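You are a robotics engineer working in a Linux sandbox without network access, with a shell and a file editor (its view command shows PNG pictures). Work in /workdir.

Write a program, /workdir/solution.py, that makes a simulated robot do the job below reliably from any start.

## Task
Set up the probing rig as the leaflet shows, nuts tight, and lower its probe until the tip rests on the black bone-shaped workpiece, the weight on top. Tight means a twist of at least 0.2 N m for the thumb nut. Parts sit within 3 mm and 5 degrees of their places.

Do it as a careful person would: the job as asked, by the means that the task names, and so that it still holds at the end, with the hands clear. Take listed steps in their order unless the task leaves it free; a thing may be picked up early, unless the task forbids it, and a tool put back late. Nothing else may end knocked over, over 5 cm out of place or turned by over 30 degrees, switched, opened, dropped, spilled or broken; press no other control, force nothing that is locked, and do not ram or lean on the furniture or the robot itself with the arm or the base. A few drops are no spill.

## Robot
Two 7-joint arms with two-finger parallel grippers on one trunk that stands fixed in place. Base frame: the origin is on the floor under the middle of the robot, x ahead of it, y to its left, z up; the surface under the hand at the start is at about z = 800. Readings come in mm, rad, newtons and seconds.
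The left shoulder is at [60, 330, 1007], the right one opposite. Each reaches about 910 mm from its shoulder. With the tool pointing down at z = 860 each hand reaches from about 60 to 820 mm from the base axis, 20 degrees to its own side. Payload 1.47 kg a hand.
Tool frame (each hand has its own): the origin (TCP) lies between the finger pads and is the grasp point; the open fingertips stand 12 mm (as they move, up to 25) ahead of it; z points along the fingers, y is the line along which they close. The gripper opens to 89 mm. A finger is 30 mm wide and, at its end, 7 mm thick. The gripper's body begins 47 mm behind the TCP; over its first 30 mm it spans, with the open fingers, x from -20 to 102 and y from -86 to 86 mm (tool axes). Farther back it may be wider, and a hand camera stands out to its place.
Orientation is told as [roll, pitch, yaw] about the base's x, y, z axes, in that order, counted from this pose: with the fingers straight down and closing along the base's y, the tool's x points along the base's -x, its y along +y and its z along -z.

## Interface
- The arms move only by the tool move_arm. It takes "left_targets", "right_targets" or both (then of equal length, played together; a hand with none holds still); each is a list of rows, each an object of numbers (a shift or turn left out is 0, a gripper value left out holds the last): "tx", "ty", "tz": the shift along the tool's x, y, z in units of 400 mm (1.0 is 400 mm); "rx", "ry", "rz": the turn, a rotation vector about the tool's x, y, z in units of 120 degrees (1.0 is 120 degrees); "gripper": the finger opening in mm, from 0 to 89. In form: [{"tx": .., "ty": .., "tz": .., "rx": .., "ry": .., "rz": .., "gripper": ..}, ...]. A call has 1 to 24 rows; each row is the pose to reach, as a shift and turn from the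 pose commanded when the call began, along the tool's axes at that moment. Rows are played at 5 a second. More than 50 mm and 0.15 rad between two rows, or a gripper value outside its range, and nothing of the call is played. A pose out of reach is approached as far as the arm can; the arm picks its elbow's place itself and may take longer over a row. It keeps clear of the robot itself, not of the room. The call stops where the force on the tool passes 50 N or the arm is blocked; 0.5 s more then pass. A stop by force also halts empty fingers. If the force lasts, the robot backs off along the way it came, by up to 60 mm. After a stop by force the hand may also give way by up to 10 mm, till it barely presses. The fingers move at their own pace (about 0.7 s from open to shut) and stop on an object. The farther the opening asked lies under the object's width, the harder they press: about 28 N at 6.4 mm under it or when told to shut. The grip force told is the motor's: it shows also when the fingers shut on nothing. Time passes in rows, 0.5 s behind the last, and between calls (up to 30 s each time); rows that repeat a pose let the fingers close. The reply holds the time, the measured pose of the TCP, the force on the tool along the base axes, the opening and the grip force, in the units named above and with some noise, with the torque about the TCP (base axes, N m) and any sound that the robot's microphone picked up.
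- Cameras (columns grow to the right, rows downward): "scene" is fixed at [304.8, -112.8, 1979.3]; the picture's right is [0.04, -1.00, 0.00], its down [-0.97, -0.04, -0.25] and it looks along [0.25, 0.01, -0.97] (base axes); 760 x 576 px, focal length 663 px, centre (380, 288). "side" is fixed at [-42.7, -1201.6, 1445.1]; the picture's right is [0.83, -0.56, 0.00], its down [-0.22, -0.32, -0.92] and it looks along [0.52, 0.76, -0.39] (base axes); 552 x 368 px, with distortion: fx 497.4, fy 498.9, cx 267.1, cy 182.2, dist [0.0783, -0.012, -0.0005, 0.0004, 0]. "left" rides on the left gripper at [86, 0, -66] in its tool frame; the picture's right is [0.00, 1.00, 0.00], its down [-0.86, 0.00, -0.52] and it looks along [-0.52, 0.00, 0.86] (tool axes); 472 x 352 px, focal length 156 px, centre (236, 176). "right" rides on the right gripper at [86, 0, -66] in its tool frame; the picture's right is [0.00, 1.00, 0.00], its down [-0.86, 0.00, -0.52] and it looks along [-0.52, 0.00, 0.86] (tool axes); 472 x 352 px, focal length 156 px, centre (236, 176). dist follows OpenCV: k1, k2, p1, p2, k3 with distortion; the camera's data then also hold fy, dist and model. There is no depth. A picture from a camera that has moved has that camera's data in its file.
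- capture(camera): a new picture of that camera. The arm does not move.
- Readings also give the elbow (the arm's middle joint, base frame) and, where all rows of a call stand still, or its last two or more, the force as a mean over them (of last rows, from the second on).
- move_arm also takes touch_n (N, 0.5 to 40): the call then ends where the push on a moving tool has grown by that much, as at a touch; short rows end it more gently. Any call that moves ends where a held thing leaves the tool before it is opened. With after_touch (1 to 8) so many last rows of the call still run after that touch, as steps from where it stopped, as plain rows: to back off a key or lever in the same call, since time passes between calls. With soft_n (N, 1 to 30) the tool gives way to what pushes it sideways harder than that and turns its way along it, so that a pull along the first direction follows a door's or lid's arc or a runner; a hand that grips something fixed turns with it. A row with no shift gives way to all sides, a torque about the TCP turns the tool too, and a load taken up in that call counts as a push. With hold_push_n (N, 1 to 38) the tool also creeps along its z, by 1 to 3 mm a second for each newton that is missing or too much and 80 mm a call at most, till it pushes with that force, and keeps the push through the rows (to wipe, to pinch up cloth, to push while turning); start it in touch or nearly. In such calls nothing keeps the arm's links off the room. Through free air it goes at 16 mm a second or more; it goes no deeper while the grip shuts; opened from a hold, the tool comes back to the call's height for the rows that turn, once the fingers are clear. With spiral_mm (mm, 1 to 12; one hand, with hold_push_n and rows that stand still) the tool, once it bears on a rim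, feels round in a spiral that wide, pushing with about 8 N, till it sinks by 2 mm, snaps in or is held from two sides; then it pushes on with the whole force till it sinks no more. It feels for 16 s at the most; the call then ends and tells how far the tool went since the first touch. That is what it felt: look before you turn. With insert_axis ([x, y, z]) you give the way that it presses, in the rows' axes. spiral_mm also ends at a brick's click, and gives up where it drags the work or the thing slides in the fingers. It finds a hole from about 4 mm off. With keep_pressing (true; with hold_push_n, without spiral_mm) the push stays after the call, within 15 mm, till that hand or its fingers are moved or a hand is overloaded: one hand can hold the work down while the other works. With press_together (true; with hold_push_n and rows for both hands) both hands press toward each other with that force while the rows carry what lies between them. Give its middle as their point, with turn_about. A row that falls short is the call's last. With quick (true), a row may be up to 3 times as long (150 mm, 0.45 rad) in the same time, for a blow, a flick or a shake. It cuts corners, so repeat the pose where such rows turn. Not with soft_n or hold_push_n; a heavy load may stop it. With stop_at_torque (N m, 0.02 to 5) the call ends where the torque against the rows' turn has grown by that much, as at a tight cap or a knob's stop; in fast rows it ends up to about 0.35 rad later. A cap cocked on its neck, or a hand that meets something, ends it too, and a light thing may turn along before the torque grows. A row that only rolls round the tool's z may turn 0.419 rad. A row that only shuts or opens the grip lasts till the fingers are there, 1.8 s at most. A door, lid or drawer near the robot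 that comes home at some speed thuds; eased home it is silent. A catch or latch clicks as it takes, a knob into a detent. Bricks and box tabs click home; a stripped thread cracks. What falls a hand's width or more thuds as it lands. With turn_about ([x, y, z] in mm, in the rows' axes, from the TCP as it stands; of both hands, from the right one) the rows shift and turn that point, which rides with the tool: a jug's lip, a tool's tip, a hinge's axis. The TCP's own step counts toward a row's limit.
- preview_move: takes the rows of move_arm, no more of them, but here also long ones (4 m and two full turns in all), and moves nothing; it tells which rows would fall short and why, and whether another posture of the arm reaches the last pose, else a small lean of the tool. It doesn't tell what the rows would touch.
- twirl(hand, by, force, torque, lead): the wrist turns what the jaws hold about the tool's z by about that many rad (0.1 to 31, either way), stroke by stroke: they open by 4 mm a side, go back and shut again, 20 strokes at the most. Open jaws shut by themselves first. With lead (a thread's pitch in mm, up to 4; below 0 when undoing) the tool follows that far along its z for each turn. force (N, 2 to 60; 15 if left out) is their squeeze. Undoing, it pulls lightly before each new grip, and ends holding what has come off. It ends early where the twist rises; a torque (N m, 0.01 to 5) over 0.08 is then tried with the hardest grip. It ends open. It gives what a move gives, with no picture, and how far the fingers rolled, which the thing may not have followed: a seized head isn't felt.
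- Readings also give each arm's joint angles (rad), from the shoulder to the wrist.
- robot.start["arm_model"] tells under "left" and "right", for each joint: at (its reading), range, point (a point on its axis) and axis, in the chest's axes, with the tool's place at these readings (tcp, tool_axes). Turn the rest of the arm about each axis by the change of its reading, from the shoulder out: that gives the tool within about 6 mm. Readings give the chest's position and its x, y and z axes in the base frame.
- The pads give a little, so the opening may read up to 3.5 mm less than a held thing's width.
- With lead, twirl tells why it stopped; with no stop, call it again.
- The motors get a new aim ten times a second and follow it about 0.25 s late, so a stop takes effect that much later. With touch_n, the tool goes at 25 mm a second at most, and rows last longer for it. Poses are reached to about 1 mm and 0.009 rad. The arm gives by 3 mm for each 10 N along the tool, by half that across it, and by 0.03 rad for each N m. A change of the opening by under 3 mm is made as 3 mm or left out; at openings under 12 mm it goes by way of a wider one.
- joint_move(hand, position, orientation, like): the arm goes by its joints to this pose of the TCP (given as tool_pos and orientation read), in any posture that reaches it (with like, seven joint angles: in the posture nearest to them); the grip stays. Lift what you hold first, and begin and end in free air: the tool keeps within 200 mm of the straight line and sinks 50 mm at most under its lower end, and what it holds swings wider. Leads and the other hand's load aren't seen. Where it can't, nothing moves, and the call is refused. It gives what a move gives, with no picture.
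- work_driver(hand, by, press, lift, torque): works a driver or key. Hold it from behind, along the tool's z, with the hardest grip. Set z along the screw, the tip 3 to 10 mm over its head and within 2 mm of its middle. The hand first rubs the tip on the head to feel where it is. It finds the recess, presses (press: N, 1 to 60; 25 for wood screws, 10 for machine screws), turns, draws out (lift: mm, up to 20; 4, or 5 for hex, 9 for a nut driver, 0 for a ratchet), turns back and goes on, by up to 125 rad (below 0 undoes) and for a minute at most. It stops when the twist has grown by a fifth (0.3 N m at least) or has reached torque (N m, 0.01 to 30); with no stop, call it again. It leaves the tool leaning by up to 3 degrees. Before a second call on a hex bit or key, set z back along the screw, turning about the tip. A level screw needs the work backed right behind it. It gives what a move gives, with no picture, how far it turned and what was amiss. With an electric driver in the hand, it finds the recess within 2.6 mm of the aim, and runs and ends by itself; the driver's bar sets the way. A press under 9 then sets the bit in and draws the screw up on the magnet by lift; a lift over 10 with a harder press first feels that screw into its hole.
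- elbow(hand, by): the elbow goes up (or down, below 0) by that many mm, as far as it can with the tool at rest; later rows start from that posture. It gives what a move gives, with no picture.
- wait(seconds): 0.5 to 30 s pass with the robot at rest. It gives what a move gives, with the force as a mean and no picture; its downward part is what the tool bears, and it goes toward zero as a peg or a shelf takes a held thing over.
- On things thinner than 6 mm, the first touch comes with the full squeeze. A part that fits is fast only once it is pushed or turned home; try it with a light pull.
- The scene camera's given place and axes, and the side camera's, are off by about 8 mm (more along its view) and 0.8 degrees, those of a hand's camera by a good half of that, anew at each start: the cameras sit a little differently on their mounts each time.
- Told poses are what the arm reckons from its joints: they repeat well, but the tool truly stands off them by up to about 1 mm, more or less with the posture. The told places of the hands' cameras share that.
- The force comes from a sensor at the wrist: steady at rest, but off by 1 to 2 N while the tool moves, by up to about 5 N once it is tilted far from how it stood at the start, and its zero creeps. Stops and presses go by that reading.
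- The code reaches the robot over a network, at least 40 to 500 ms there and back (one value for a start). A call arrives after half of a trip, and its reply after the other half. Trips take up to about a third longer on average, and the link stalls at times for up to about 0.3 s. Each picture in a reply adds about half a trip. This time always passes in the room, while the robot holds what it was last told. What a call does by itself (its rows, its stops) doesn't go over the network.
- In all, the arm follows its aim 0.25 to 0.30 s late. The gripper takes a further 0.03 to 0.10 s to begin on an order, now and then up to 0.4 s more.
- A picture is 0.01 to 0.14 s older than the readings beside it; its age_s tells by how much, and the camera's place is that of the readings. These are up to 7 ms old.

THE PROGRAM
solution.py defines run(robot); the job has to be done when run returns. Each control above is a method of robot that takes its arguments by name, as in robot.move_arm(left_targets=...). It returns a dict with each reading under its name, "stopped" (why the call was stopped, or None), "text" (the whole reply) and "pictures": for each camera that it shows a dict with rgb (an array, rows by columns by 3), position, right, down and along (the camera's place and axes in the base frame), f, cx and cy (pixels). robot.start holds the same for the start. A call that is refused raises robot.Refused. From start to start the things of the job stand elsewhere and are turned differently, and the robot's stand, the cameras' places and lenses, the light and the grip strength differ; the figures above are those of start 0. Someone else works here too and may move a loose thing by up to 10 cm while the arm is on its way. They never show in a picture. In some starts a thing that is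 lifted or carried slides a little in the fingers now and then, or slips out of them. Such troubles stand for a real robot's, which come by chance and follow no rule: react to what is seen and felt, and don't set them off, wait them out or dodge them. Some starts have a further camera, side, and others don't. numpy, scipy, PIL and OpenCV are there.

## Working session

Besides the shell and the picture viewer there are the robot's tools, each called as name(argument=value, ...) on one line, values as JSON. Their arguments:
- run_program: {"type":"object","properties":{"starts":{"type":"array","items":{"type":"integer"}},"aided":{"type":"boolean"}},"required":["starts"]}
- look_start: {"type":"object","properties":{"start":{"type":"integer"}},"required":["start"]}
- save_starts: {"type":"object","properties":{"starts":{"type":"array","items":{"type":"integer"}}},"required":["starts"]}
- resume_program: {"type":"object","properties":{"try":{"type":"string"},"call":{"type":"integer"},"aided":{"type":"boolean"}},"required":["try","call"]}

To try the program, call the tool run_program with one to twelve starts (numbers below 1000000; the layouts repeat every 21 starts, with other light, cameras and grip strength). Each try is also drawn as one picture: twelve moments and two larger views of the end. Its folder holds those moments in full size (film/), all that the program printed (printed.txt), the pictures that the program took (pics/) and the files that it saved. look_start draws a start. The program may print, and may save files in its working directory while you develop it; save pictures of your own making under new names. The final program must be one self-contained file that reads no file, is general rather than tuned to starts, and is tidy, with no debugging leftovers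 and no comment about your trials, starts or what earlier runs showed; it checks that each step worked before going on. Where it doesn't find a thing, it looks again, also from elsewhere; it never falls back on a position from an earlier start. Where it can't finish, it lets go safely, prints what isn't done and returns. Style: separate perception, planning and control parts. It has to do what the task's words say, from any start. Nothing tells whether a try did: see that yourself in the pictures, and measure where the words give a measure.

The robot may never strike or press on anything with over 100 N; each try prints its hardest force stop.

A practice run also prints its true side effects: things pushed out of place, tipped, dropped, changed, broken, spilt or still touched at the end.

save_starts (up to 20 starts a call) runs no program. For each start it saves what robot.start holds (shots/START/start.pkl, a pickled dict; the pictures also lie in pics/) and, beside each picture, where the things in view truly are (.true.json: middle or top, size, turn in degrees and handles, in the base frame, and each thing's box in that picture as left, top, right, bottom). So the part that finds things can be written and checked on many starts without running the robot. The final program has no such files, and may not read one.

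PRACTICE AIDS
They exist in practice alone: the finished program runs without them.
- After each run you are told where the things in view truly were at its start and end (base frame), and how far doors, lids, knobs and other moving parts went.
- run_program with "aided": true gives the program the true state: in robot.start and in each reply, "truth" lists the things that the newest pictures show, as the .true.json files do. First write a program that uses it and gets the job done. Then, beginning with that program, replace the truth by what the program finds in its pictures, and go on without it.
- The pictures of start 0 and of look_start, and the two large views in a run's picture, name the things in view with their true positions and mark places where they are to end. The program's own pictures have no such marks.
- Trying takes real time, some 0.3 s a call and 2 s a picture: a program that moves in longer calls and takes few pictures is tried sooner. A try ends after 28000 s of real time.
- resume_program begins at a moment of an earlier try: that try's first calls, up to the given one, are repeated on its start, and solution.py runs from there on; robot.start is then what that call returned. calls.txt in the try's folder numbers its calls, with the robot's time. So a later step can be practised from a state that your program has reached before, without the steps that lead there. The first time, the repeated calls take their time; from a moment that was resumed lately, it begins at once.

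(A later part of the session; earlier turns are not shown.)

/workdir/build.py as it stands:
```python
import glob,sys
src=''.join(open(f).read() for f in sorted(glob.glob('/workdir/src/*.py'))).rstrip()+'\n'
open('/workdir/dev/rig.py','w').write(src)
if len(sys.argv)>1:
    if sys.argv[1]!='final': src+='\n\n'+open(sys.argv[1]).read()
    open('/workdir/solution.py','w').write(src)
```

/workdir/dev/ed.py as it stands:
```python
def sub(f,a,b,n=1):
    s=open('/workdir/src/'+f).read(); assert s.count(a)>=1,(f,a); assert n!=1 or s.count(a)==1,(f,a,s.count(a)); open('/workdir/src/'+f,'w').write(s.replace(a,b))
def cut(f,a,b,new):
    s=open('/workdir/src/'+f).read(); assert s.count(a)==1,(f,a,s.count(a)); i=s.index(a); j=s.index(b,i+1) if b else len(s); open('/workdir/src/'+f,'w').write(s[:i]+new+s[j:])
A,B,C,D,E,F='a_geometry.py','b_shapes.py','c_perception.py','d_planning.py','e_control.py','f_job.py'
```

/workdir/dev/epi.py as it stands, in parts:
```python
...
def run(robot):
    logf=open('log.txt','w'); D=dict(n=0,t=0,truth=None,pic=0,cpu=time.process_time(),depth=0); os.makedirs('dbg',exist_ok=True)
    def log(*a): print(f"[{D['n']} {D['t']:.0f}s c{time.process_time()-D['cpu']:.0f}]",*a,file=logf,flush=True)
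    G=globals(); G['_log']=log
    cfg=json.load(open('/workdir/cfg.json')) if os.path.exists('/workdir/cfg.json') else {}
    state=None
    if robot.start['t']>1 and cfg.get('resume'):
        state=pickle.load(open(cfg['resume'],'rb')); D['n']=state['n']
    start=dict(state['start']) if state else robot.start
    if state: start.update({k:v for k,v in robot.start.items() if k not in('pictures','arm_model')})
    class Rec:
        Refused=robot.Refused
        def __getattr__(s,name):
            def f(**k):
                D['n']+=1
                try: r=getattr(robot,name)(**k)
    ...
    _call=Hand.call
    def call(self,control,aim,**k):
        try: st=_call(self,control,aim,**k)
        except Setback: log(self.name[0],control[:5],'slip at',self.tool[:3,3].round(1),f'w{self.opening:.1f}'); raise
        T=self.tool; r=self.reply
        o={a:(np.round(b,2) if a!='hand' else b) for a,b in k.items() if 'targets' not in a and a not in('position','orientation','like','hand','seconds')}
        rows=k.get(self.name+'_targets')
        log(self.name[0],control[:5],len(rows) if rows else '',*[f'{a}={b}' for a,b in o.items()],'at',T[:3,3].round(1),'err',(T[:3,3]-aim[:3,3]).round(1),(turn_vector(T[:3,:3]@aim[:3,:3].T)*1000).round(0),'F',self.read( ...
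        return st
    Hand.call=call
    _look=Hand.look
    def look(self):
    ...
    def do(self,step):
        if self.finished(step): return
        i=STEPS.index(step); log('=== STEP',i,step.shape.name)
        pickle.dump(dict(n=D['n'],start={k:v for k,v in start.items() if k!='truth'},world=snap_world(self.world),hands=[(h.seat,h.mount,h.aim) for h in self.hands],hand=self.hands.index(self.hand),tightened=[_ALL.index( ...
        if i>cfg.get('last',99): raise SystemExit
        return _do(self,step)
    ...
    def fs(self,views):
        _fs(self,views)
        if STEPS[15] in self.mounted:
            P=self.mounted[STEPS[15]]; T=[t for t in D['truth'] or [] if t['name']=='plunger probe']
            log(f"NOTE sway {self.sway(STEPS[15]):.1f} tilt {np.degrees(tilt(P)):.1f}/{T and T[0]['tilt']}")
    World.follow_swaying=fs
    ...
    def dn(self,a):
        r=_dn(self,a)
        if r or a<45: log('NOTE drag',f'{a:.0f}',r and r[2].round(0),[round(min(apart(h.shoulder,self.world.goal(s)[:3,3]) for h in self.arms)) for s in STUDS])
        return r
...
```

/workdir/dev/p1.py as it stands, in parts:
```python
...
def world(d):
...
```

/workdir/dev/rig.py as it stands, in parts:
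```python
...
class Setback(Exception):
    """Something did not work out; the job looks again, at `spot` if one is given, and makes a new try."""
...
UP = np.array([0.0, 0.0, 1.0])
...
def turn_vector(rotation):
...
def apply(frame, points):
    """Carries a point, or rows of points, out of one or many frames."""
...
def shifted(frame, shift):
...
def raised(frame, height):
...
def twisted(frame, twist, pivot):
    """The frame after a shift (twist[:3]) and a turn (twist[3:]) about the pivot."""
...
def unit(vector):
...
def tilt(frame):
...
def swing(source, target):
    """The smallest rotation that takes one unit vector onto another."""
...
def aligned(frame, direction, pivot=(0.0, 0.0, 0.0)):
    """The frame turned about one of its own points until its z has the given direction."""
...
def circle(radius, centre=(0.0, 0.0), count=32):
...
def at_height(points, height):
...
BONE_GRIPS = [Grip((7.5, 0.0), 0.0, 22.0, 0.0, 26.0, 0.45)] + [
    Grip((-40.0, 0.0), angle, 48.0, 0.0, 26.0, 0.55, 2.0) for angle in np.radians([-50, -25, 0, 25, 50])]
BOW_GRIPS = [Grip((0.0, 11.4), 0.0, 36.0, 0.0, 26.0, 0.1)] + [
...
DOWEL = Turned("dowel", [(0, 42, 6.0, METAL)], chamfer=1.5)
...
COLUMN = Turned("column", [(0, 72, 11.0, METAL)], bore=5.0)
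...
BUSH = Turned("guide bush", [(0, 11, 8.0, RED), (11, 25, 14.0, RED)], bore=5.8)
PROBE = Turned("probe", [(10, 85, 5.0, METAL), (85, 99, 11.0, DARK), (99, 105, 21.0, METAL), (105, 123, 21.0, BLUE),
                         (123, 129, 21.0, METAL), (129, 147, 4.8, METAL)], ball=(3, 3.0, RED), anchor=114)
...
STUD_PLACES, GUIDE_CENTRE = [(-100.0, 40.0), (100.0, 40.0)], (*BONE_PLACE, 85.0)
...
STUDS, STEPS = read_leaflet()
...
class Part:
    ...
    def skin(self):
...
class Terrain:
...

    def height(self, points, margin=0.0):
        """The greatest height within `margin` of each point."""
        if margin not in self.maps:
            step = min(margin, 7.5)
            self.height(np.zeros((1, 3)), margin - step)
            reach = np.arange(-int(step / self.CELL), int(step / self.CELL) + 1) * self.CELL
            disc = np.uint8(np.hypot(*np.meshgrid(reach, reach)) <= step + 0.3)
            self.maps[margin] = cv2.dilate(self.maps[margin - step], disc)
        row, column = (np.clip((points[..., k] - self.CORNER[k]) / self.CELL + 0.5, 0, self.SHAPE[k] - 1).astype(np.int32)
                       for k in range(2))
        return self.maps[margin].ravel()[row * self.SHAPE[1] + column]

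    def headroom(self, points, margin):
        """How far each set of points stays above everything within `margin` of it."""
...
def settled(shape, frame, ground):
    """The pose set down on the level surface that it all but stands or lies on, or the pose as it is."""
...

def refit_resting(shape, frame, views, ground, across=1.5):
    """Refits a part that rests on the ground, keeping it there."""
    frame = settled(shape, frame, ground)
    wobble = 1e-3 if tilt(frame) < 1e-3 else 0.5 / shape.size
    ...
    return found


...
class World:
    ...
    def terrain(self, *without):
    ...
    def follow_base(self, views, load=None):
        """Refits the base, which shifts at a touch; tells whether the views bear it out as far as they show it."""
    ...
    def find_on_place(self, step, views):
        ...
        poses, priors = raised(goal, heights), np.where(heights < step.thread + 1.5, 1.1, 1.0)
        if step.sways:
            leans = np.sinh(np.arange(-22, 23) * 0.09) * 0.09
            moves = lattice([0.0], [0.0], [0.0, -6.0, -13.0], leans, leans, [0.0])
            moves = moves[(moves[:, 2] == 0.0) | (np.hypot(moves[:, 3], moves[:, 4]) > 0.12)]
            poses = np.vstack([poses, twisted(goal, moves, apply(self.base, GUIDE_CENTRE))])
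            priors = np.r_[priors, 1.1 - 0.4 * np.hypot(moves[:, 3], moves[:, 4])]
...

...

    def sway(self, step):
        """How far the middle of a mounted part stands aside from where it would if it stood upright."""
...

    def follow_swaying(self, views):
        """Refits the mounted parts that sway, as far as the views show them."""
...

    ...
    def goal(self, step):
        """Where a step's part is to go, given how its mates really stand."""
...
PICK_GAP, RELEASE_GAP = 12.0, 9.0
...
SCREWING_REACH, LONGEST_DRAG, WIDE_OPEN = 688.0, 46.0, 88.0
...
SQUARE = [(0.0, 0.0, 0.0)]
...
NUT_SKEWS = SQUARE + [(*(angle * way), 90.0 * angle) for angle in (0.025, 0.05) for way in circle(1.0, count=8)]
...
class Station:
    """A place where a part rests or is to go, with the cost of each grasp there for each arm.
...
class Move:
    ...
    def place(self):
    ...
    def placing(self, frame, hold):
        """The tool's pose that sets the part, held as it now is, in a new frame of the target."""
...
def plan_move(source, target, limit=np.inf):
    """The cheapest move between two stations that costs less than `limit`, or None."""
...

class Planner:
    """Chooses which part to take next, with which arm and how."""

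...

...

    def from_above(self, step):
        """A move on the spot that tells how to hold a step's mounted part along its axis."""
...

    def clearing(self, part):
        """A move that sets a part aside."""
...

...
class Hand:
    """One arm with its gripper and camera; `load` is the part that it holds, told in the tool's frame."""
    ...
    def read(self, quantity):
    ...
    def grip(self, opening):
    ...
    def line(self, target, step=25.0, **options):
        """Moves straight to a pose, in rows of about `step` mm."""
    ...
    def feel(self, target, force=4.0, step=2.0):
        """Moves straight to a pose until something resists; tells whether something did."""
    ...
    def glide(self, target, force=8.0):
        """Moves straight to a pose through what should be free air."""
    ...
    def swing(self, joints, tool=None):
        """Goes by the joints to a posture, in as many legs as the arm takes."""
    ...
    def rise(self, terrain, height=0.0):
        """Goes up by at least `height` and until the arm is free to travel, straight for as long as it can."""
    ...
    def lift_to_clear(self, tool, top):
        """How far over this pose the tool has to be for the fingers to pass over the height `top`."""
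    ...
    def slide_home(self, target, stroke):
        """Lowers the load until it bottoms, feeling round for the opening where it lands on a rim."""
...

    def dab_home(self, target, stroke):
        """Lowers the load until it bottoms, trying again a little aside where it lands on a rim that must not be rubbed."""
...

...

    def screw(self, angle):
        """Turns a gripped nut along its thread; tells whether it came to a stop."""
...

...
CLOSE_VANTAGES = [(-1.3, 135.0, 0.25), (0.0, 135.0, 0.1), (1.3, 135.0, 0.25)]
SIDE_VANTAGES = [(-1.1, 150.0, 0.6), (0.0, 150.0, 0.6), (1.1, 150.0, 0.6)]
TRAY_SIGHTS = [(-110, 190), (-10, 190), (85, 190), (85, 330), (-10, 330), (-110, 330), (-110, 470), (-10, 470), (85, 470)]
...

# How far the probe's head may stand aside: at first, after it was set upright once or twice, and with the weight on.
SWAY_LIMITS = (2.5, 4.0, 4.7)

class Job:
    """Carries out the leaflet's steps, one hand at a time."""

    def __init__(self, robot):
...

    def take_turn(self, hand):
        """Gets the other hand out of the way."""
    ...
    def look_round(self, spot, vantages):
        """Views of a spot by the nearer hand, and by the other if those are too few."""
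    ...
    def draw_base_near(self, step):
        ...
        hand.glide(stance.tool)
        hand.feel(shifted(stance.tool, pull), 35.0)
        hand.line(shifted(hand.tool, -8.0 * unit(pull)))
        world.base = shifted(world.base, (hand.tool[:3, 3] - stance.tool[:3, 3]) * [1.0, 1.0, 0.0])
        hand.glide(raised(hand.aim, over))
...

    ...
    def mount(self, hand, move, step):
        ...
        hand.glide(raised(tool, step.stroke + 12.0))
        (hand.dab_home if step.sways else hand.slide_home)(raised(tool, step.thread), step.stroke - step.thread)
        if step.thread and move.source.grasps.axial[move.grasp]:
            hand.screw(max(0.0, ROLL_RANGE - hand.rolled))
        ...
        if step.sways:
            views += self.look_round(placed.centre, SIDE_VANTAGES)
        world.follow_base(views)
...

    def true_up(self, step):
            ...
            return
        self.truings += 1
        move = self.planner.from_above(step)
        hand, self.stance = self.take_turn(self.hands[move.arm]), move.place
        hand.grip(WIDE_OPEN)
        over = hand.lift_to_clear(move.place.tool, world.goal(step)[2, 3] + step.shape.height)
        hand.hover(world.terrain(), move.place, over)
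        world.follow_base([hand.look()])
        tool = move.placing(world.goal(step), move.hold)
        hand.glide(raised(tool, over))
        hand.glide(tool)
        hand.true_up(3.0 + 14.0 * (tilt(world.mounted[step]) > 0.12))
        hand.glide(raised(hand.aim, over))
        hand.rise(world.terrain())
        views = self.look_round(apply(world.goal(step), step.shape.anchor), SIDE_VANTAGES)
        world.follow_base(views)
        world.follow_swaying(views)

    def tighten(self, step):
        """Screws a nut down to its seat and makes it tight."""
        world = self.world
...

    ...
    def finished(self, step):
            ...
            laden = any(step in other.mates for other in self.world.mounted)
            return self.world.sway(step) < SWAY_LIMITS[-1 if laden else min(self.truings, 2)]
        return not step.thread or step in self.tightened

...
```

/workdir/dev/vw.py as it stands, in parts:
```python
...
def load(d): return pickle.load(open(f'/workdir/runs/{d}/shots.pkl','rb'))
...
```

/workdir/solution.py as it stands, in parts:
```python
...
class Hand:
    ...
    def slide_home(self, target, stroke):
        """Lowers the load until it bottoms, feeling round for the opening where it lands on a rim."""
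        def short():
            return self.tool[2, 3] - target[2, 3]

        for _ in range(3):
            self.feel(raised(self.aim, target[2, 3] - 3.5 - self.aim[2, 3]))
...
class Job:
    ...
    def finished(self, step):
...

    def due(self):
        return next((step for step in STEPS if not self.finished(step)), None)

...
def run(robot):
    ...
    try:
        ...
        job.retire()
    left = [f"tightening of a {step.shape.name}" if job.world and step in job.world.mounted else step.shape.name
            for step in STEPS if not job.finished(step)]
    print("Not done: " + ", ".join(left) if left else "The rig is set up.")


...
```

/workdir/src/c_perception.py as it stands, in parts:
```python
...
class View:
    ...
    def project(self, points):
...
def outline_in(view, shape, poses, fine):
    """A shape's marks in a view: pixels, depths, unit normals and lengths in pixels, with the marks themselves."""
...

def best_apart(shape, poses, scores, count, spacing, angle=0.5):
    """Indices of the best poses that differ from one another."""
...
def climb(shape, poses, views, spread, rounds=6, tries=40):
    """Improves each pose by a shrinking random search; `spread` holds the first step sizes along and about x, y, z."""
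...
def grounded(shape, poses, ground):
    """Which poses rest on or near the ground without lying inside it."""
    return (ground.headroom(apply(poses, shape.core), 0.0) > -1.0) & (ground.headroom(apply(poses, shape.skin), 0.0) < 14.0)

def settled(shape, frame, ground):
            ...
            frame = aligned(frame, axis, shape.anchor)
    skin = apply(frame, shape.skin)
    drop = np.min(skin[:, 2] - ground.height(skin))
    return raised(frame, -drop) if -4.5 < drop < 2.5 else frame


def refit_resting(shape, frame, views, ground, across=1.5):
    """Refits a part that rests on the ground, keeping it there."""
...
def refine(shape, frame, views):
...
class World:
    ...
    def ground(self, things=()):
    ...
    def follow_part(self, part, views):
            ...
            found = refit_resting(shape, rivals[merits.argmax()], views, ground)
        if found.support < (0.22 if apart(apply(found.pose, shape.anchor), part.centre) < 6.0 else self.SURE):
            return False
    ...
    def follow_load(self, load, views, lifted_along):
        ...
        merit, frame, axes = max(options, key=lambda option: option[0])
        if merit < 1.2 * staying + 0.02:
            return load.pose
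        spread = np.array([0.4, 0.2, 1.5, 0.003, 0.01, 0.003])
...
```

View /workdir/pics/a.png

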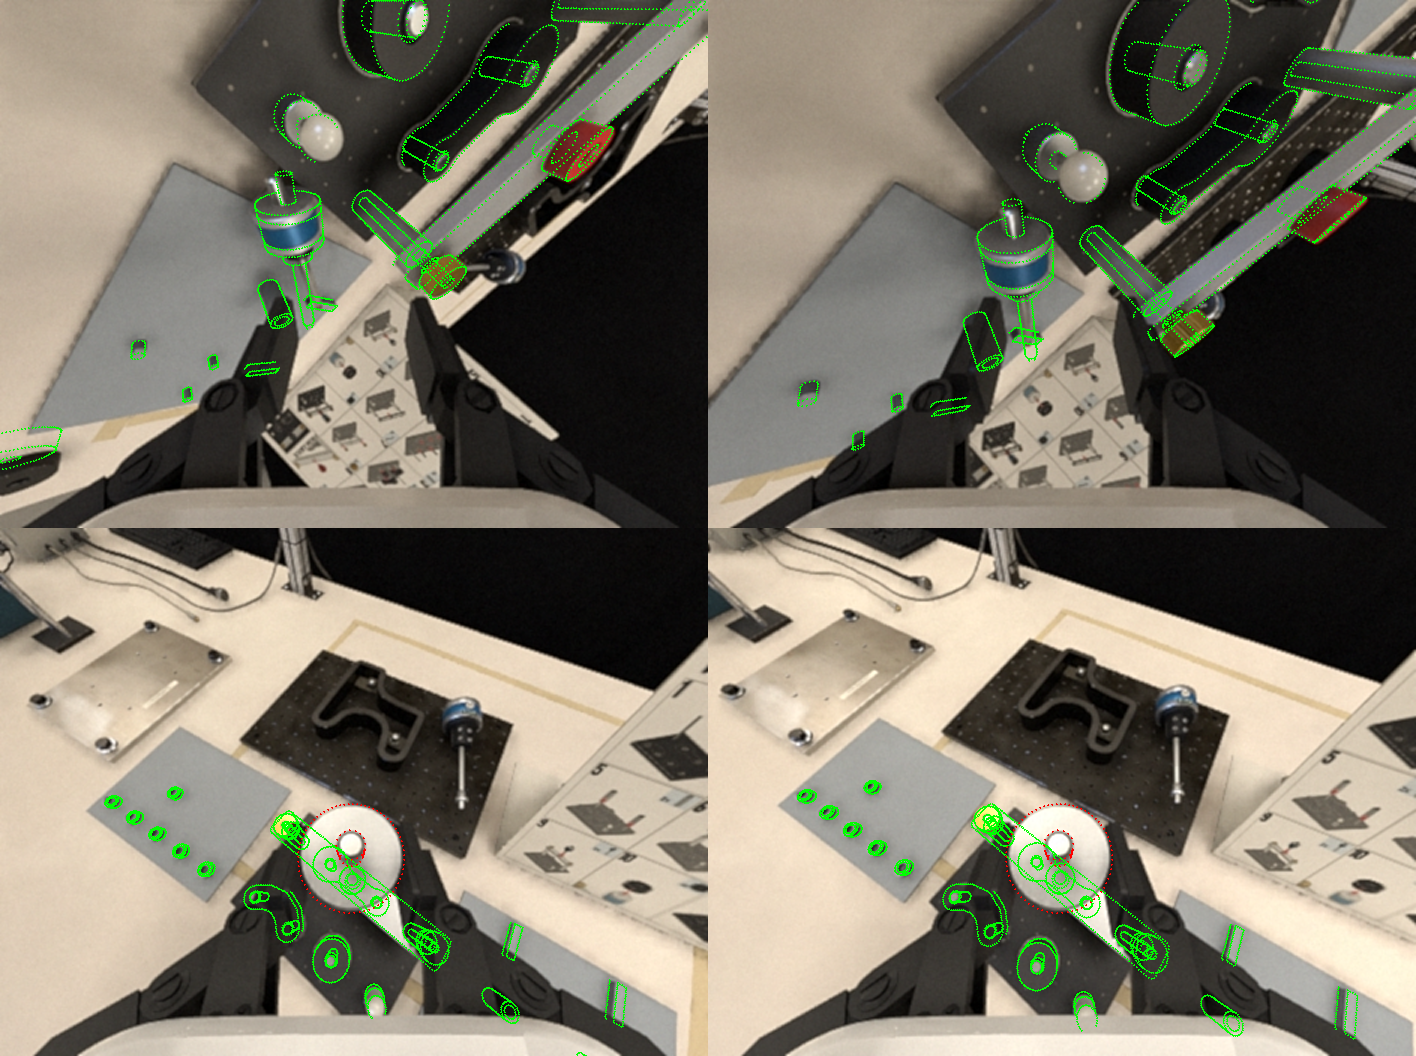

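```bash
cd /workdir && rm -rf src_old_4 && cp -r src src_old_4 && PYTHONPATH=dev python3 - <<'X'
from ed import *
sub(B,"np.radians([-50, -25, 0, 25, 50])]","np.radians([-25, 0, 25])]")
cut(B,"    def height(self, points, margin=0.0):","        row, column = (np.clip(",'''    def height(self, points, margin=0.0):
        """The greatest height within `margin` of each point or, for a margin below zero, the least."""
        if margin not in self.maps:
            step = min(margin, 7.5)
            self.height(np.zeros((1, 3)), margin - step)
            reach = np.arange(-int(abs(step) / self.CELL), int(abs(step) / self.CELL) + 1) * self.CELL
            disc = np.uint8(np.hypot(*np.meshgrid(reach, reach)) <= abs(step) + 0.3)
            self.maps[margin] = (cv2.dilate if step > 0.0 else cv2.erode)(self.maps[margin - step], disc)
''')
sub(C,'''    return (ground.headroom(apply(poses, shape.core), 0.0) > -1.0) & (ground.headroom(apply(poses, shape.skin), 0.0) < 14.0)''',
'''    return ((ground.headroom(apply(poses, shape.core), -3.0) > -1.0)
            & (ground.headroom(apply(poses, shape.skin), 0.0) < 14.0))''')
sub(C,'''    skin = apply(frame, shape.skin)
    drop = np.min(skin[:, 2] - ground.height(skin))
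    return raised(frame, -drop) if -4.5 < drop < 2.5 else frame''','''    skin = apply(frame, shape.skin)
    drop = max(ground.headroom(skin, 0.0), min(ground.headroom(skin, -3.0), 0.0))
    if abs(frame[2, 2]) < 1e-6 and shape.round or abs(frame[2, 2]) > 1.0 - 1e-6:
        hover = skin[:, 2].min() - ground.height(apply(frame, shape.anchor), 1.5)
        drop = hover if abs(hover) < 4.5 else drop
    return raised(frame, -drop) if -4.5 < drop < 4.5 else frame''')
sub(C,'''        if found.support < (0.22 if''','''        if found.support < 0.45 and len(views) > 1:
            spread = np.array([3.0] * 3 + [min(0.15, 4.0 / shape.size)] * 3)
            rivals, merits = climb(shape, np.tile(found.pose, (6, 1, 1)), views, spread, rounds=8)
            rival = refit_resting(shape, refine(shape, rivals[merits.argmax()], views).pose, views, ground)
            if rival.support > found.support + 0.1 and grounded(shape, rival.pose, ground):
                found = rival
        if found.support < (0.22 if''')
sub(C,'''        if merit < 1.2 * staying + 0.02:
            return load.pose''','''        if merit < 1.2 * staying + 0.02 or plainness(views[-1], load.shape, load.pose, frame) < 3.0:
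            return load.pose''')
sub(C,'''def best_apart(''','''def plainness(view, shape, before, after):
    """By how many pixels the visible marks of a shape move, on average, from one pose to another."""
    pixels, _, _, lengths, marks = outline_in(view, shape, before[None], True)
    moved = view.project(apply(after, marks.points[0]))[0]
    return np.average(np.linalg.norm(moved - pixels[0], axis=1), weights=lengths[0] + 1e-6)


def best_apart(''')
X
grep -n "abs(frame\[2, 2\]) < 1e-6" -B12 -A5 src/c_perception.py
```

```text
353-            & (ground.headroom(apply(poses, shape.skin), 0.0) < 14.0))
354-
355-
356-def settled(shape, frame, ground):
357-    """The pose set down on the level surface that it all but stands or lies on, or the pose as it is."""
358-    slack = 0.09 if shape.size < 30.0 else 0.035
359-    flat = unit(frame[:3, 2] * [1.0, 1.0, 0.0])
360-    for axis in (UP, -UP, flat) if shape in (DOWEL, COLUMN, BUSH) else (UP, -UP):
361-        if frame[:3, 2] @ axis > np.cos(slack):
362-            frame = aligned(frame, axis, shape.anchor)
363-    skin = apply(frame, shape.skin)
364-    drop = max(ground.headroom(skin, 0.0), min(ground.headroom(skin, -3.0), 0.0))
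365:    if abs(frame[2, 2]) < 1e-6 and shape.round or abs(frame[2, 2]) > 1.0 - 1e-6:
366-        hover = skin[:, 2].min() - ground.height(apply(frame, shape.anchor), 1.5)
367-        drop = hover if abs(hover) < 4.5 else drop
368-    return raised(frame, -drop) if -4.5 < drop < 4.5 else frame
369-
370-
```

```bash
cd /workdir && PYTHONPATH=dev python3 - <<'X'
from ed import *
cut(C,'def settled(shape','def refit_resting','''def settled(shape, frame, ground):
    """The pose set down on the level surface that it all but stands or lies on, or the pose as it is."""
    slack = 0.09 if shape.size < 30.0 else 0.035
    flat = unit(frame[:3, 2] * [1.0, 1.0, 0.0])
    for axis in (UP, -UP, flat) if shape in (DOWEL, COLUMN, BUSH) else (UP, -UP):
        if frame[:3, 2] @ axis > np.cos(slack):
            frame = aligned(frame, axis, shape.anchor)
            drop = apply(frame, shape.skin)[:, 2].min() - ground.height(apply(frame, shape.anchor), 1.5)
            if abs(drop) < 4.5:
                return raised(frame, -drop)
    skin = apply(frame, shape.skin)
    drop = max(ground.headroom(skin, 0.0), min(ground.headroom(skin, -3.0), 0.0))
    return raised(frame, -drop) if -4.5 < drop < 2.5 else frame


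''')
# swaying parts
cut(C,'    def sway(self, step):','    def follow_swaying','''    def upright(self, step):
        """The pose of a swaying part when it stands plumb in the middle of the bridge's hole."""
        guide = next(other for other in STEPS if other.shape is BUSH)
        return raised(self.goal(guide), step.place[2] - guide.place[2])

''')
# control
cut(E,'    def dab_home(','    def screw(','''    def dab_home(self, targets, stroke):
        """Lowers the load gently until it bottoms, trying one target after another while it lands on a rim."""
        for target in targets:
            self.feel(raised(target, stroke + 4.0))
            if not self.feel(raised(target, min(stroke - 6.0, 12.0)), 3.0):
                self.feel(raised(target, -9.0), 1.5, 0.9)
                return
            if self.tool[2, 3] - target[2, 3] < stroke - 10.0:
                break
            self.line(raised(self.aim, 4.0))
        raise Setback(f"the {self.load.shape.name} did not go home")

    def true_up(self, lift, correction):
        """Lifts the part between the fingers a little, moves it by `correction` and sets it down again."""
        opening, start = self.opening, self.aim
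        self.grip(0.0)
        self.feel(raised(start, lift), 8.0)
        self.line(raised(correction @ start, lift), 2.0)
        self.feel(raised(self.aim, -lift - 4.0), 1.0, 0.8)
        self.grip(self.opening + 4.0)
        self.grip(opening)

    def drag(self, pull):
        """Pulls something heavy along the table, as far as it comes without force, and eases off again."""
        start, way, length = self.tool[:3, 3], unit(pull), np.linalg.norm(pull)
        for _ in range(int(length / 6.0) + 6):
            left = length - (self.tool[:3, 3] - start) @ way
            if left < 1.5 or abs(self.read("contact_force") @ way) > 40.0:
                break
            self.line(shifted(self.aim, min(left, 6.0) * way), 2.0)
        self.line(shifted(self.aim, -22.0 * way), 6.0)
        self.aim = self.tool

''')
sub(F,'''        hand.feel(shifted(stance.tool, pull), 35.0)
        hand.line(shifted(hand.tool, -8.0 * unit(pull)))
''','''        hand.drag(pull)
''')
sub(F,"SIDE_VANTAGES = [(-1.1, 150.0, 0.6), (0.0, 150.0, 0.6), (1.1, 150.0, 0.6)]","SIDE_VANTAGES = [(-1.0, 160.0, 1.2), (0.0, 160.0, 1.2), (1.0, 160.0, 1.2)]")
sub(F,'''        (hand.dab_home if step.sways else hand.slide_home)(raised(tool, step.thread), step.stroke - step.thread)
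''','''        if step.sways:
            hand.dab_home(dab_targets(tool, hand.load), step.stroke)
        else:
            hand.slide_home(raised(tool, step.thread), step.stroke - step.thread)
''')
cut(F,'        self.truings += 1\n','    def tighten(','''        self.truings += 1
        move = self.planner.on_the_spot(step)
        hand, self.stance = self.take_turn(self.hands[move.arm]), move.place
        hand.grip(WIDE_OPEN)
        over = hand.lift_to_clear(move.place.tool, world.goal(step)[2, 3] + step.shape.height)
        hand.hover(world.terrain(), move.place, over)
        world.follow_base([hand.look()])
        upright, leaning = world.upright(step), world.base @ world.mounted[step]
        tool = move.placing(upright, move.hold)
        hand.glide(raised(tool, over))
        hand.glide(tool)
        hand.true_up(6.0 + 12.0 * (tilt(leaning) > 0.12), righting(step.shape, leaning, upright, tool[:3, 1]))
        hand.glide(raised(hand.aim, over))
        hand.rise(world.terrain())
        views = self.look_round(apply(upright, SWAYING_MIDDLE), SIDE_VANTAGES)
        world.follow_base(views)
        world.follow_swaying(views)

''')
sub(F,"move = self.planner.from_above(step)","move = self.planner.on_the_spot(step)")
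sub(F,"views += self.look_round(placed.centre, SIDE_VANTAGES)","views += self.look_round(apply(world.base, GUIDE_CENTRE), SIDE_VANTAGES)")
sub(F,"self.look_round(apply(upright, SWAYING_MIDDLE), SIDE_VANTAGES)","self.look_round(apply(world.base, GUIDE_CENTRE), SIDE_VANTAGES)")
cut(F,"# How far the probe's head may stand aside","\n\nclass Job",'''# How far the probe may lean: at first, after each time that it was set upright, and with the weight on.
LEAN_LIMITS, LADEN_LEAN_LIMIT = np.radians([2.4, 2.8, 3.2, 3.6, 4.0, 4.5]), np.radians(4.5)
''')
sub(F,"return self.world.sway(step) < SWAY_LIMITS[-1 if laden else min(self.truings, 2)]",
"return tilt(self.world.mounted[step]) < (LADEN_LEAN_LIMIT if laden else LEAN_LIMITS[min(self.truings, 5)])")
cut(D,'    def from_above(','    def clearing(','''    def on_the_spot(self, step):
        """A move that tells how to hold a step's part where it is mounted; a nut has to be held along its axis."""
        gap, skews, off_axis = (RELEASE_GAP, NUT_SKEWS, np.inf) if step.thread else (3 * RELEASE_GAP, SQUARE, 0.0)
        seat = Station(step.shape, self.world.goal(step), self.arms, self.world.terrain(step), 0.0, gap, skews, off_axis,
                       self.shunned)
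        if (move := plan_move(seat, seat)) is None:
            raise Setback(f"there is no way to take the {step.shape.name} in its place")
        return move

''')
sub(D,'''class Planner:''','''def dab_targets(tool, load):
    """Tool poses round the likeliest one, from which a held part's foot may find its opening.

    A long part's foot is most likely off because it has swung between the pads, so the tool swings to make up for it."""
    if load.shape is not PROBE:
        return shifted(np.tile(tool, (17, 1, 1)), at_height(np.vstack([[0, 0], circle(1.3, count=6), circle(2.6, count=10)]), 0))
    offsets = np.array([(4.0 * along + 2.0 * (across % 2), 3.3 * across) for along in range(-3, 4) for across in (0, -1, 1)])
    offsets = offsets[np.argsort(np.linalg.norm(offsets / [5.0, 2.0], axis=1))]
    twists = np.outer(offsets[:, 1], np.r_[tool[:3, 1], 0, 0, 0]) + np.outer(offsets[:, 0], np.r_[0, 0, 0, tool[:3, 1]]) / PROBE.anchor[2]
    return twisted(tool, twists, apply(tool, load.centre))


def righting(shape, leaning, upright, closing):
    """The motion that takes a leaning part upright once pads have squared it along their `closing` direction."""
    head, axis = apply(leaning, shape.anchor), leaning[:3, 2]
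    shift = (apply(upright, shape.anchor) - head) * [1.0, 1.0, 0.0]
    shift, axis = (vector - (vector @ closing) * closing for vector in (shift, axis))
    return twisted(np.eye(4), np.r_[shift, turn_vector(swing(unit(axis), UP))], head)


class Planner:''')
X
sed -i 's/log(f"NOTE sway {self.sway(STEPS\[15\]):.1f} tilt/log(f"NOTE tilt/; s/if r or a<45: log/if r: log/' dev/epi.py && python3 build.py && python3 -c "
import sys; sys.path.insert(0,'dev'); import rig"; grep -n "NOTE tilt" -B3 -A2 dev/epi.py; grep -n "STEP 15\|STEP 16" runs/021_start{5,6,10,13}/log.txt; ls runs/021_start5/dbg | grep step
```

```text
97-        _fs(self,views)
98-        if STEPS[15] in self.mounted:
99-            P=self.mounted[STEPS[15]]; T=[t for t in D['truth'] or [] if t['name']=='plunger probe']
100:            log(f"NOTE tilt {np.degrees(tilt(P)):.1f}/{T and T[0]['tilt']}")
101-    World.follow_swaying=fs
102-    _dn=Planner.drawing_near
runs/021_start5/log.txt:790:[771 1443s c110] === STEP 15 probe
runs/021_start5/log.txt:918:[898 1671s c119] === STEP 16 weight
runs/021_start5/log.txt:961:[938 1738s c121] === STEP 15 probe
runs/021_start5/log.txt:1012:[989 1832s c124] === STEP 16 weight
runs/021_start6/log.txt:956:[928 1492s c129] === STEP 15 probe
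runs/021_start6/log.txt:1050:[1018 1619s c135] === STEP 16 weight
runs/021_start6/log.txt:1092:[1057 1673s c138] === STEP 15 probe
runs/021_start6/log.txt:1244:[1205 1870s c146] === STEP 16 weight
runs/021_start6/log.txt:1348:[1307 1990s c149] === STEP 15 probe
runs/021_start10/log.txt:758:[733 1340s c99] === STEP 15 probe
runs/021_start10/log.txt:826:[799 1461s c104] === STEP 16 weight
runs/021_start10/log.txt:866:[836 1518s c106] === STEP 15 probe
runs/021_start10/log.txt:916:[886 1601s c109] === STEP 16 weight
runs/021_start13/log.txt:730:[705 1120s c65] === STEP 15 probe
runs/021_start13/log.txt:798:[771 1227s c68] === STEP 16 weight
step00.pkl
step01.pkl
step02.pkl
step03.pkl
step04.pkl
step05.pkl
step06.pkl
step07.pkl
step08.pkl
step09.pkl
step10.pkl
step11.pkl
step12.pkl
step13.pkl
step14.pkl
step15.pkl
step15b.pkl
step16.pkl
step16b.pkl
```

```bash
cd /workdir && PYTHONPATH=dev python3 - <<'X'
from ed import *
sub(E,'''                self.feel(raised(target, -9.0), 1.5, 0.9)
                return''','''                self.feel(raised(target, -9.0), 1.5, 0.9)
                if self.tool[2, 3] - target[2, 3] > 2.5:
                    self.feel(raised(target, -9.0), 3.0, 0.9)
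                return''')
s=open('dev/epi.py').read()
s=s.replace("state=pickle.load(open(cfg['resume'],'rb')); D['n']=state['n']","state=min((pickle.load(open(f'/workdir/runs/{p}.pkl'.replace(':','/dbg/step'),'rb')) for p in cfg['resume']),key=lambda st:sum(np.linalg.norm(h[2][:3,3]-robot.start[n+'_tool_pos']) for h,n in zip(st['hands'],('left','right')))); D['n']=state['n']")
s=s.replace('''log(f"NOTE tilt {np.degrees(tilt(P)):.1f}/{T and T[0]['tilt']}")''','''log(f"NOTE tilt {np.degrees(tilt(P)):.1f}/{T and T[0]['tilt']}",(np.degrees((self.base@P)[:2,2])).round(1))''')
s=s.replace("        return st\n    Hand.call=call","""        if D.get('step',0)>14 and r.get('truth') and control=='move_arm' and abs(T[2,3]-970)<25:
            TT={t['name']:t for t in r['truth']}; log('    ',*[f"{n.split()[-1]} {TT[n]['centre']} t{TT[n].get('tilt')}" for n in ('guide bush','plunger probe','probe weight') if n in TT and TT[n]['centre'][2]>890])
        return st\n    Hand.call=call""")
s=s.replace("i=STEPS.index(step); log(","i=D['step']=STEPS.index(step); log(")
open('dev/epi.py','w').write(s)
X
echo '{"resume":["021_start5:15","021_start6:15","021_start10:15","021_start13:15","021_start7:09"]}' > cfg.json; python3 build.py dev/epi.py
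```

```text
(no output)
```

resume_program(try="021_start5", call=771, aided=true)

```text
start 5: the program ran to its end; ended at 1820 s after 215 calls; force stops 0; side effects: none; picture: runs/024_start5/film.png
truly, at the start (base frame, mm): probing base middle [536.0, 73.0, 858.0], turned -90.0 degrees; locating dowel middle [463.0, 298.0, 827.0], turned -1.0 degrees; locating dowel middle [458.0, 330.0, 827.0], turned 27.0 degrees; locating dowel middle [516.0, 207.0, 818.0], turned 137.0 degrees; locating dowel middle [444.0, 452.0, 821.0], turned -81.0 degrees; locating dowel middle [515.0, 331.0, 827.0], turned 141.0 degrees; bone-shaped workpiece middle [630.0, 429.0, 819.0], turned -90.0 degrees; bowed workpiece middle [637.0, 278.0, 819.0], turned 110.0 degrees; round workpiece middle [567.0, 432.0, 819.0], turned 70.0 degrees; datum ball middle [476.0, 561.0, 811.0], turned -176.0 degrees; bridge column middle [422.0, -160.0, 811.0], turned -90.0 degrees; bridge column middle [536.0, -313.0, 842.0], turned 77.0 degrees; probe bridge middle [641.0, -280.0, 822.0], turned 81.0 degrees; guide bush middle [445.0, -297.0, 813.0], turned -179.0 degrees; plunger probe middle [549.0, -259.0, 827.0], turned 73.0 degrees; probe weight middle [440.0, -373.0, 810.0], turned 58.0 degrees
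truly, at the end (base frame, mm): probing base middle [536.0, 73.0, 858.0], turned -90.0 degrees; locating dowel middle [485.0, 165.0, 827.0], turned -31.0 degrees; locating dowel middle [576.0, 33.0, 827.0], turned 144.0 degrees; locating dowel middle [491.0, 41.0, 827.0], turned -99.0 degrees; locating dowel middle [576.0, 113.0, 827.0], turned -156.0 degrees; locating dowel middle [485.0, 105.0, 827.0], turned 111.0 degrees; bone-shaped workpiece middle [576.0, 76.0, 831.0], turned -90.0 degrees; bowed workpiece middle [492.0, 136.0, 831.0], turned -90.0 degrees; round workpiece middle [492.0, 41.0, 831.0], turned 10.0 degrees; datum ball middle [491.0, -25.0, 835.0], turned 140.0 degrees; bridge column middle [575.0, -28.0, 854.0], turned -147.0 degrees; bridge column middle [577.0, 173.0, 854.0], turned 121.0 degrees; probe bridge middle [576.0, 73.0, 896.0], turned -91.0 degrees; guide bush middle [577.0, 73.0, 904.0], turned -123.0 degrees; plunger probe middle [578.0, 73.0, 917.0], turned -117.0 degrees; probe weight middle [581.0, 73.0, 981.0], turned 116.0 degrees
The rig is set up.
```

resume_program(try="021_start13", call=705, aided=true)

```text
start 13: the program ran to its end; ended at 1310 s after 124 calls; force stops 0; side effects: none; picture: runs/025_start13/film.png
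truly, at the start (base frame, mm): probing base middle [577.0, 23.0, 858.0], turned 2.0 degrees; locating dowel middle [542.0, 321.0, 821.0], turned 10.0 degrees; locating dowel middle [585.0, 232.0, 827.0], turned -105.0 degrees; locating dowel middle [542.0, 167.0, 821.0], turned 97.0 degrees; locating dowel middle [618.0, 252.0, 827.0], turned 44.0 degrees; locating dowel middle [776.0, 364.0, 821.0], turned -89.0 degrees; bone-shaped workpiece middle [730.0, 379.0, 819.0], turned -90.0 degrees; bowed workpiece middle [728.0, 235.0, 819.0], turned -90.0 degrees; round workpiece middle [660.0, 417.0, 819.0], turned -128.0 degrees; datum ball middle [659.0, 308.0, 834.0], turned 98.0 degrees; bridge column middle [634.0, -165.0, 842.0], turned 105.0 degrees; bridge column middle [687.0, -267.0, 842.0], turned -21.0 degrees; probe bridge middle [735.0, -285.0, 822.0], turned -90.0 degrees; guide bush middle [619.0, -335.0, 818.0], turned 149.0 degrees; plunger probe middle [659.0, -216.0, 879.0], turned -90.0 degrees; probe weight middle [548.0, -367.0, 812.0], turned -162.0 degrees
truly, at the end (base frame, mm): probing base middle [577.0, 23.0, 858.0], turned 2.0 degrees; locating dowel middle [536.0, 61.0, 827.0], turned -21.0 degrees; locating dowel middle [611.0, -22.0, 827.0], turned -118.0 degrees; locating dowel middle [616.0, 64.0, 827.0], turned -38.0 degrees; locating dowel middle [547.0, -30.0, 827.0], turned 22.0 degrees; locating dowel middle [488.0, -33.0, 827.0], turned -133.0 degrees; bone-shaped workpiece middle [572.0, 62.0, 831.0], turned 2.0 degrees; bowed workpiece middle [518.0, -24.0, 831.0], turned 2.0 degrees; round workpiece middle [612.0, -22.0, 831.0], turned -172.0 degrees; datum ball middle [677.0, -19.0, 835.0], turned 56.0 degrees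; bridge column middle [676.0, 66.0, 854.0], turned 107.0 degrees; bridge column middle [476.0, 59.0, 854.0], turned 71.0 degrees; probe bridge middle [576.0, 63.0, 896.0], turned -178.0 degrees; guide bush middle [576.0, 62.0, 904.0], turned -179.0 degrees; plunger probe middle [577.0, 61.0, 917.0], turned -73.0 degrees; probe weight middle [578.0, 59.0, 981.0], turned -105.0 degrees
The rig is set up.
```

```bash
cd /workdir; python3 lg.py 024 s; python3 lg.py 025 s; python3 lg.py 024 800 900 | cut -c1-170
```

```text
##### runs/024_start5
 15 probe@771 [t92 R2.9 -17>75] !776  the probe is not where it was [t93 R2.9 -18>75] !822  the probe did not go home [t90 R2.2 -35>55] 903: tilt 2.4/2 [-1.4  2. ] 936: tilt 1.9/2 [ 1.8 -0.2]
 16 weigh@936 [t8 R1.2 12>5] 983: tilt 3.1/3 [3.1 0.3]
[986 1820s c13] END
##### runs/025_start13
 15 probe@705 [R0.4 5>5] 751: tilt 2.4/2 [-1.6 -1.8] 782: tilt 2.1/2 [ 0.5 -2. ]
 16 weigh@782 [t9 R0.9 14>5] 826: tilt 2.3/2 [ 1.1 -2.1]
[829 1310s c6] END
##### runs/024_start5
802 fit follow_part probe sup 0.48 seen 482 moved [0.3 -0.2 -0.2] [-1 -3 -11] TRUTH [0.5 0 2.1] tilt 92.4/90
803 r m 8 t8.0 at [586.1 -283.2 880.3] err [0.1 0.2 -0.4] [-1 3 5] F [-0.8 1.2 -0.7] w54.0 
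805 fit follow_part probe sup 0.50 seen 1001 moved [-0.2 0 -0.4] [-4 -14 -7] TRUTH [0.4 0.3 1.3] tilt 91.6/90
806 r m 1 t8.0 at [585.8 -283.4 880.5] err [0.2 -0.1 -0] [5 0 -0] F [-0.7 1.2 -0.3] w54.0 
807 r m 20 t4.0 at [586 -283.1 841.2] err [0.4 0.2 -0.3] [6 2 -0] F [-0.6 0.9 -0.4] w54.0 
808 r m 2 at [585.7 -283.2 841] err [0.1 0.1 -0.5] [6 2 -0] F [-0.5 0.9 -0.3] w41.2 
809 r m 7 t12.0 at [585.3 -283.5 873.2] err [-0.3 -0.2 -0.3] [5 1 -0] F [-0.8 1.2 -2.5] w41.2 
814 r m 5 t8.0 at [565.6 63.5 1050.6] err [0.2 0.1 -0.7] [1 1 -1] F [-0.1 -0.9 -1] w41.2 
816 load TRUTH [-1.6 -0.7 -0.3] tilt 0.1/2
816 fit _fit_base base p sup 0.50 seen 122 moved [-0.8 -0.2 -0] [0 0 -6] TRUTH [-0.5 -0.1] yaw -90.67/-90.0
816 fit fit_mounted guide sup 0.68 seen 226 moved [0 -0.1 -0] [0 -0 -0] TRUTH [-0.5 0 -0.4] tilt 0.8/0
817 r m 2 t8.0 at [565.8 63.3 1043.6] err [0.2 -0.2 -0] [1 1 -2] F [0.2 -0.9 -0.9] w41.2 
818 r m 4 t4.0 at [566 63.5 1036] err [0.4 -0 0.4] [1 1 -2] F [0.2 -0.9 -0.9] w41.2 
819 r m 16 t3.0 at [565.4 63.5 1028] err [-0.2 -0 24.4] [1 3 -0] F [-0.4 -1.3 -0.1] w41.2 STOP touch 
820 r m 1 at [566 63.5 1032.9] err [0.6 0 0.9] [1 -2 -1] F [0.2 -0.8 -1.1] w41.2 
821 r m 3 t4.0 at [566.2 63.8 1036.7] err [0.5 0.2 0.6] [2 -8 -1] F [0.2 -0.9 -1.1] w41.2 
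822 r m 16 t3.0 at [565.8 64 1008.4] err [0.1 0.4 4.3] [-1 -1 1] F [-0.1 -0.9 -1.1] w41.2 STOP touch 
822 SETBACK the probe did not go home
823 r m 9 t12.0 at [566.2 63.7 1053.5] err [0.4 -0.3 0.2] [-0 -0 1] F [0.4 -0.8 -1.2] w41.2 
829 r m 5 t8.0 at [273.3 29.3 855.7] err [0.1 0.6 0.5] [-1 -5 -2] F [-0.7 1.2 -2] w41.2 
831 load TRUTH [1.1 2.7 1.8] tilt 90.0/89
832 r m 2 t8.0 at [273.2 28.6 847.5] err [-0.2 -0.4 0.6] [-2 -2 -3] F [-0.5 1.4 -1.9] w41.2 
833 r m 11 t2.5 at [273.6 29.2 835.7] err [0.2 0.2 4.8] [-2 -2 -3] F [-0.6 1.4 -0.3] w41.2 STOP touch 
834 r m 2 at [273.6 29.2 835.7] err [0 0 0] [0 0 0] F [-0.5 1.4 -0.5] w52.4 
835 r m 8 t8.0 at [273.7 29.1 874.5] err [0.1 -0.1 0.1] [0 0 0] F [-0.5 1.2 -0.5] w52.4 
836 r m 4 t12.0 at [273.6 28.9 895] err [0 -0.3 0.6] [2 -1 -0] F [-0.6 1.3 -0.7] w52.4 
856 fit _fit_base base p sup 0.88 seen 1689 moved [-0 -0 -0] [0 -0 0] TRUTH [0.6 0.1] yaw -90.27/-90.0
856 REVIEW [566 64 833] 150.0 5 views; new: lacking []
856 PLAN probe [273 28 821] tilt 90 sup 1.00 R cost 2.2 grasp 0.15 lean -35>55 direct [576 73 844] 0
859 r m 2 at [300.3 -479.8 1080.8] err [0.3 0.2 0.8] [-0 -2 -1] F [-0.3 1.3 -0.3] w52.4 
862 fit follow_part probe sup 0.63 seen 498 moved [-0.8 -2 -0.2] [1 -1 -4] TRUTH [-0.4 -0.1 -0.2] tilt 89.9/90
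863 r m 8 t8.0 at [275.2 31.9 875.3] err [-0.2 0.5 0.4] [-2 -1 0] F [-1.1 1.8 -0.8] w52.4 
865 fit follow_part probe sup 0.68 seen 1010 moved [-0.4 -0.5 -0.3] [6 -4 -1] TRUTH [-0.9 -0.6 -0.7] tilt 89.5/90
866 r m 1 t8.0 at [274.9 30.9 875.6] err [-0 0 0.5] [-0 -3 3] F [-1.1 1.6 -0.6] w52.4 
867 r m 21 t4.0 at [275.1 31 832.9] err [0.2 0.1 -0.3] [-1 -2 3] F [-1 1.7 -0.7] w52.4 
868 r m 2 at [275.1 30.9 832.8] err [0.2 0 -0.4] [-1 -2 3] F [-1.1 1.6 -0.5] w41.2 
869 r m 4 t12.0 at [274.9 30.7 853.4] err [-0 -0.2 0.2] [-0 -4 3] F [-1.1 1.7 -2.6] w41.2 
873 r m 5 t8.0 at [581.9 62.8 1056.8] err [0.5 0.2 0.2] [-3 1 2] F [-1.1 0.3 -2.2] w41.2 
875 load TRUTH [-0 0.1 -0.6] tilt 0.2/1
875 fit _fit_base base p sup 0.84 seen 333 moved [0.3 -0.8 -0] [0 -0 -7] TRUTH [0.7 -0.8] yaw -90.68/-90.0
875 fit fit_mounted guide sup 0.00 seen 0 moved [0 0 0] [0 0 0] TRUTH [-0.5 0 -0.4] tilt 0.8/0
876 r m 2 t8.0 at [581.6 63.1 1048.7] err [0.3 0.2 -0.1] [-3 2 1] F [-1.3 0.3 -2.1] w41.2 
877 r m 4 t4.0 at [581.6 63.2 1041.1] err [0.3 0.3 0.3] [-3 1 0] F [-1.1 0.5 -2.3] w41.2 
878 r m 16 t3.0 at [581.7 63 1008.6] err [0.4 0.1 -0.2] [-3 2 1] F [-1.1 0.7 -2.1] w41.2 
879 r m 16 t3.0 at [581.1 63.4 977.4] err [-0.2 0.5 0.6] [-3 2 1] F [-1 0.4 -2.2] w41.2 
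879 bush [576.0, 73.0, 903.0] t0 probe [575.0, 74.0, 930.0] t1
880 r m 24 t1.5 at [581.2 63.3 964.4] err [-0.1 0.4 8.6] [-3 1 0] F [-1.1 0.5 -0.5] w41.2 STOP touch 
880 bush [576.0, 73.0, 903.0] t0 probe [576.0, 73.0, 917.0] t1
881 r m 2 at [581.2 63.3 964.4] err [0 0 0] [0 0 0] F [-1.3 0.5 -0.6] w52.4 
881 bush [576.0, 73.0, 904.0] t0 probe [575.0, 74.0, 917.0] t2
882 r m 12 t8.0 at [581.3 63.1 1021.6] err [0.1 -0.2 -0.2] [-1 -1 -1] F [-1.3 0.5 -0.8] w52.4 
885 r m 8 t12.0 at [581.2 62.6 1057] err [0 -0.7 0.2] [-2 -0 -0] F [-1.2 0.5 -0.6] w52.4 
```

```bash
cd /workdir && PYTHONPATH=dev python3 - <<'X'
from ed import *
cut(E,'    def dab_home(','    def true_up(','''    def dab(self, target, stroke):
        """Lowers the load towards a pose; tells whether it went into its opening, and lifts it off the rim if not."""
        self.feel(raised(target, stroke + 4.0))
        if self.feel(raised(target, min(stroke - 6.0, 12.0)), 3.0) and self.height_over(target) > stroke - 10.0:
            self.line(raised(self.aim, 4.0))
            return False
        return True

    def dab_home(self, targets, stroke):
        """Lowers the load gently until it bottoms, at the first of the targets where it finds its opening."""
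        target = next((target for target in targets if self.dab(target, stroke)), None)
        if target is None:
            raise Setback(f"the {self.load.shape.name} did not find its opening")
        for force in (1.5, 3.0, 5.0):
            if self.height_over(target) > 2.5:
                self.feel(raised(target, -9.0), force, 0.9)
        if self.height_over(target) > 12.5:
            raise Setback(f"the {self.load.shape.name} did not go home")

''')
sub(E,'''        def short():
            return self.tool[2, 3] - target[2, 3]

''','')
s=open('src/'+E).read().replace('short()','self.height_over(target)'); open('src/'+E,'w').write(s)
sub(E,'''    def call(self''','''    def height_over(self, frame):
        return self.tool[2, 3] - frame[2, 3]

    def call(self''')
cut(F,"# How far the probe may lean","\n\nclass Job",'''# How far the probe may lean at first and after each time that it was set upright, and how much more under the weight.
LEAN_LIMITS, LADEN_LEAN = np.radians([2.8, 3.0, 3.3, 3.6, 4.0, 4.5]), np.radians(0.9)
''')
sub(F,"< (LADEN_LEAN_LIMIT if laden else LEAN_LIMITS[min(self.truings, 5)])","< LEAN_LIMITS[min(self.truings, len(LEAN_LIMITS) - 1)] + laden * LADEN_LEAN")
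sub(F,'''    left = [f"tightening of a {step.shape.name}" if job.world and step in job.world.mounted else step.shape.name
            for step in STEPS if not job.finished(step)]
''','''    left = [job.lack(step) for step in STEPS if not job.finished(step)]
''')
sub(F,'''    def due(self):''','''    def lack(self, step):
        """What an unfinished step still needs, in words."""
        if not self.world or step not in self.world.mounted:
            return f"placing a {step.shape.name}"
        return f"tightening a {step.shape.name}" if step.thread else f"setting the {step.shape.name} upright"

    def due(self):''')
X
echo '{}' > cfg.json; python3 build.py dev/epi.py; python3 -c "import ast;ast.parse(open('solution.py').read())"
```

```text
(no output)
```

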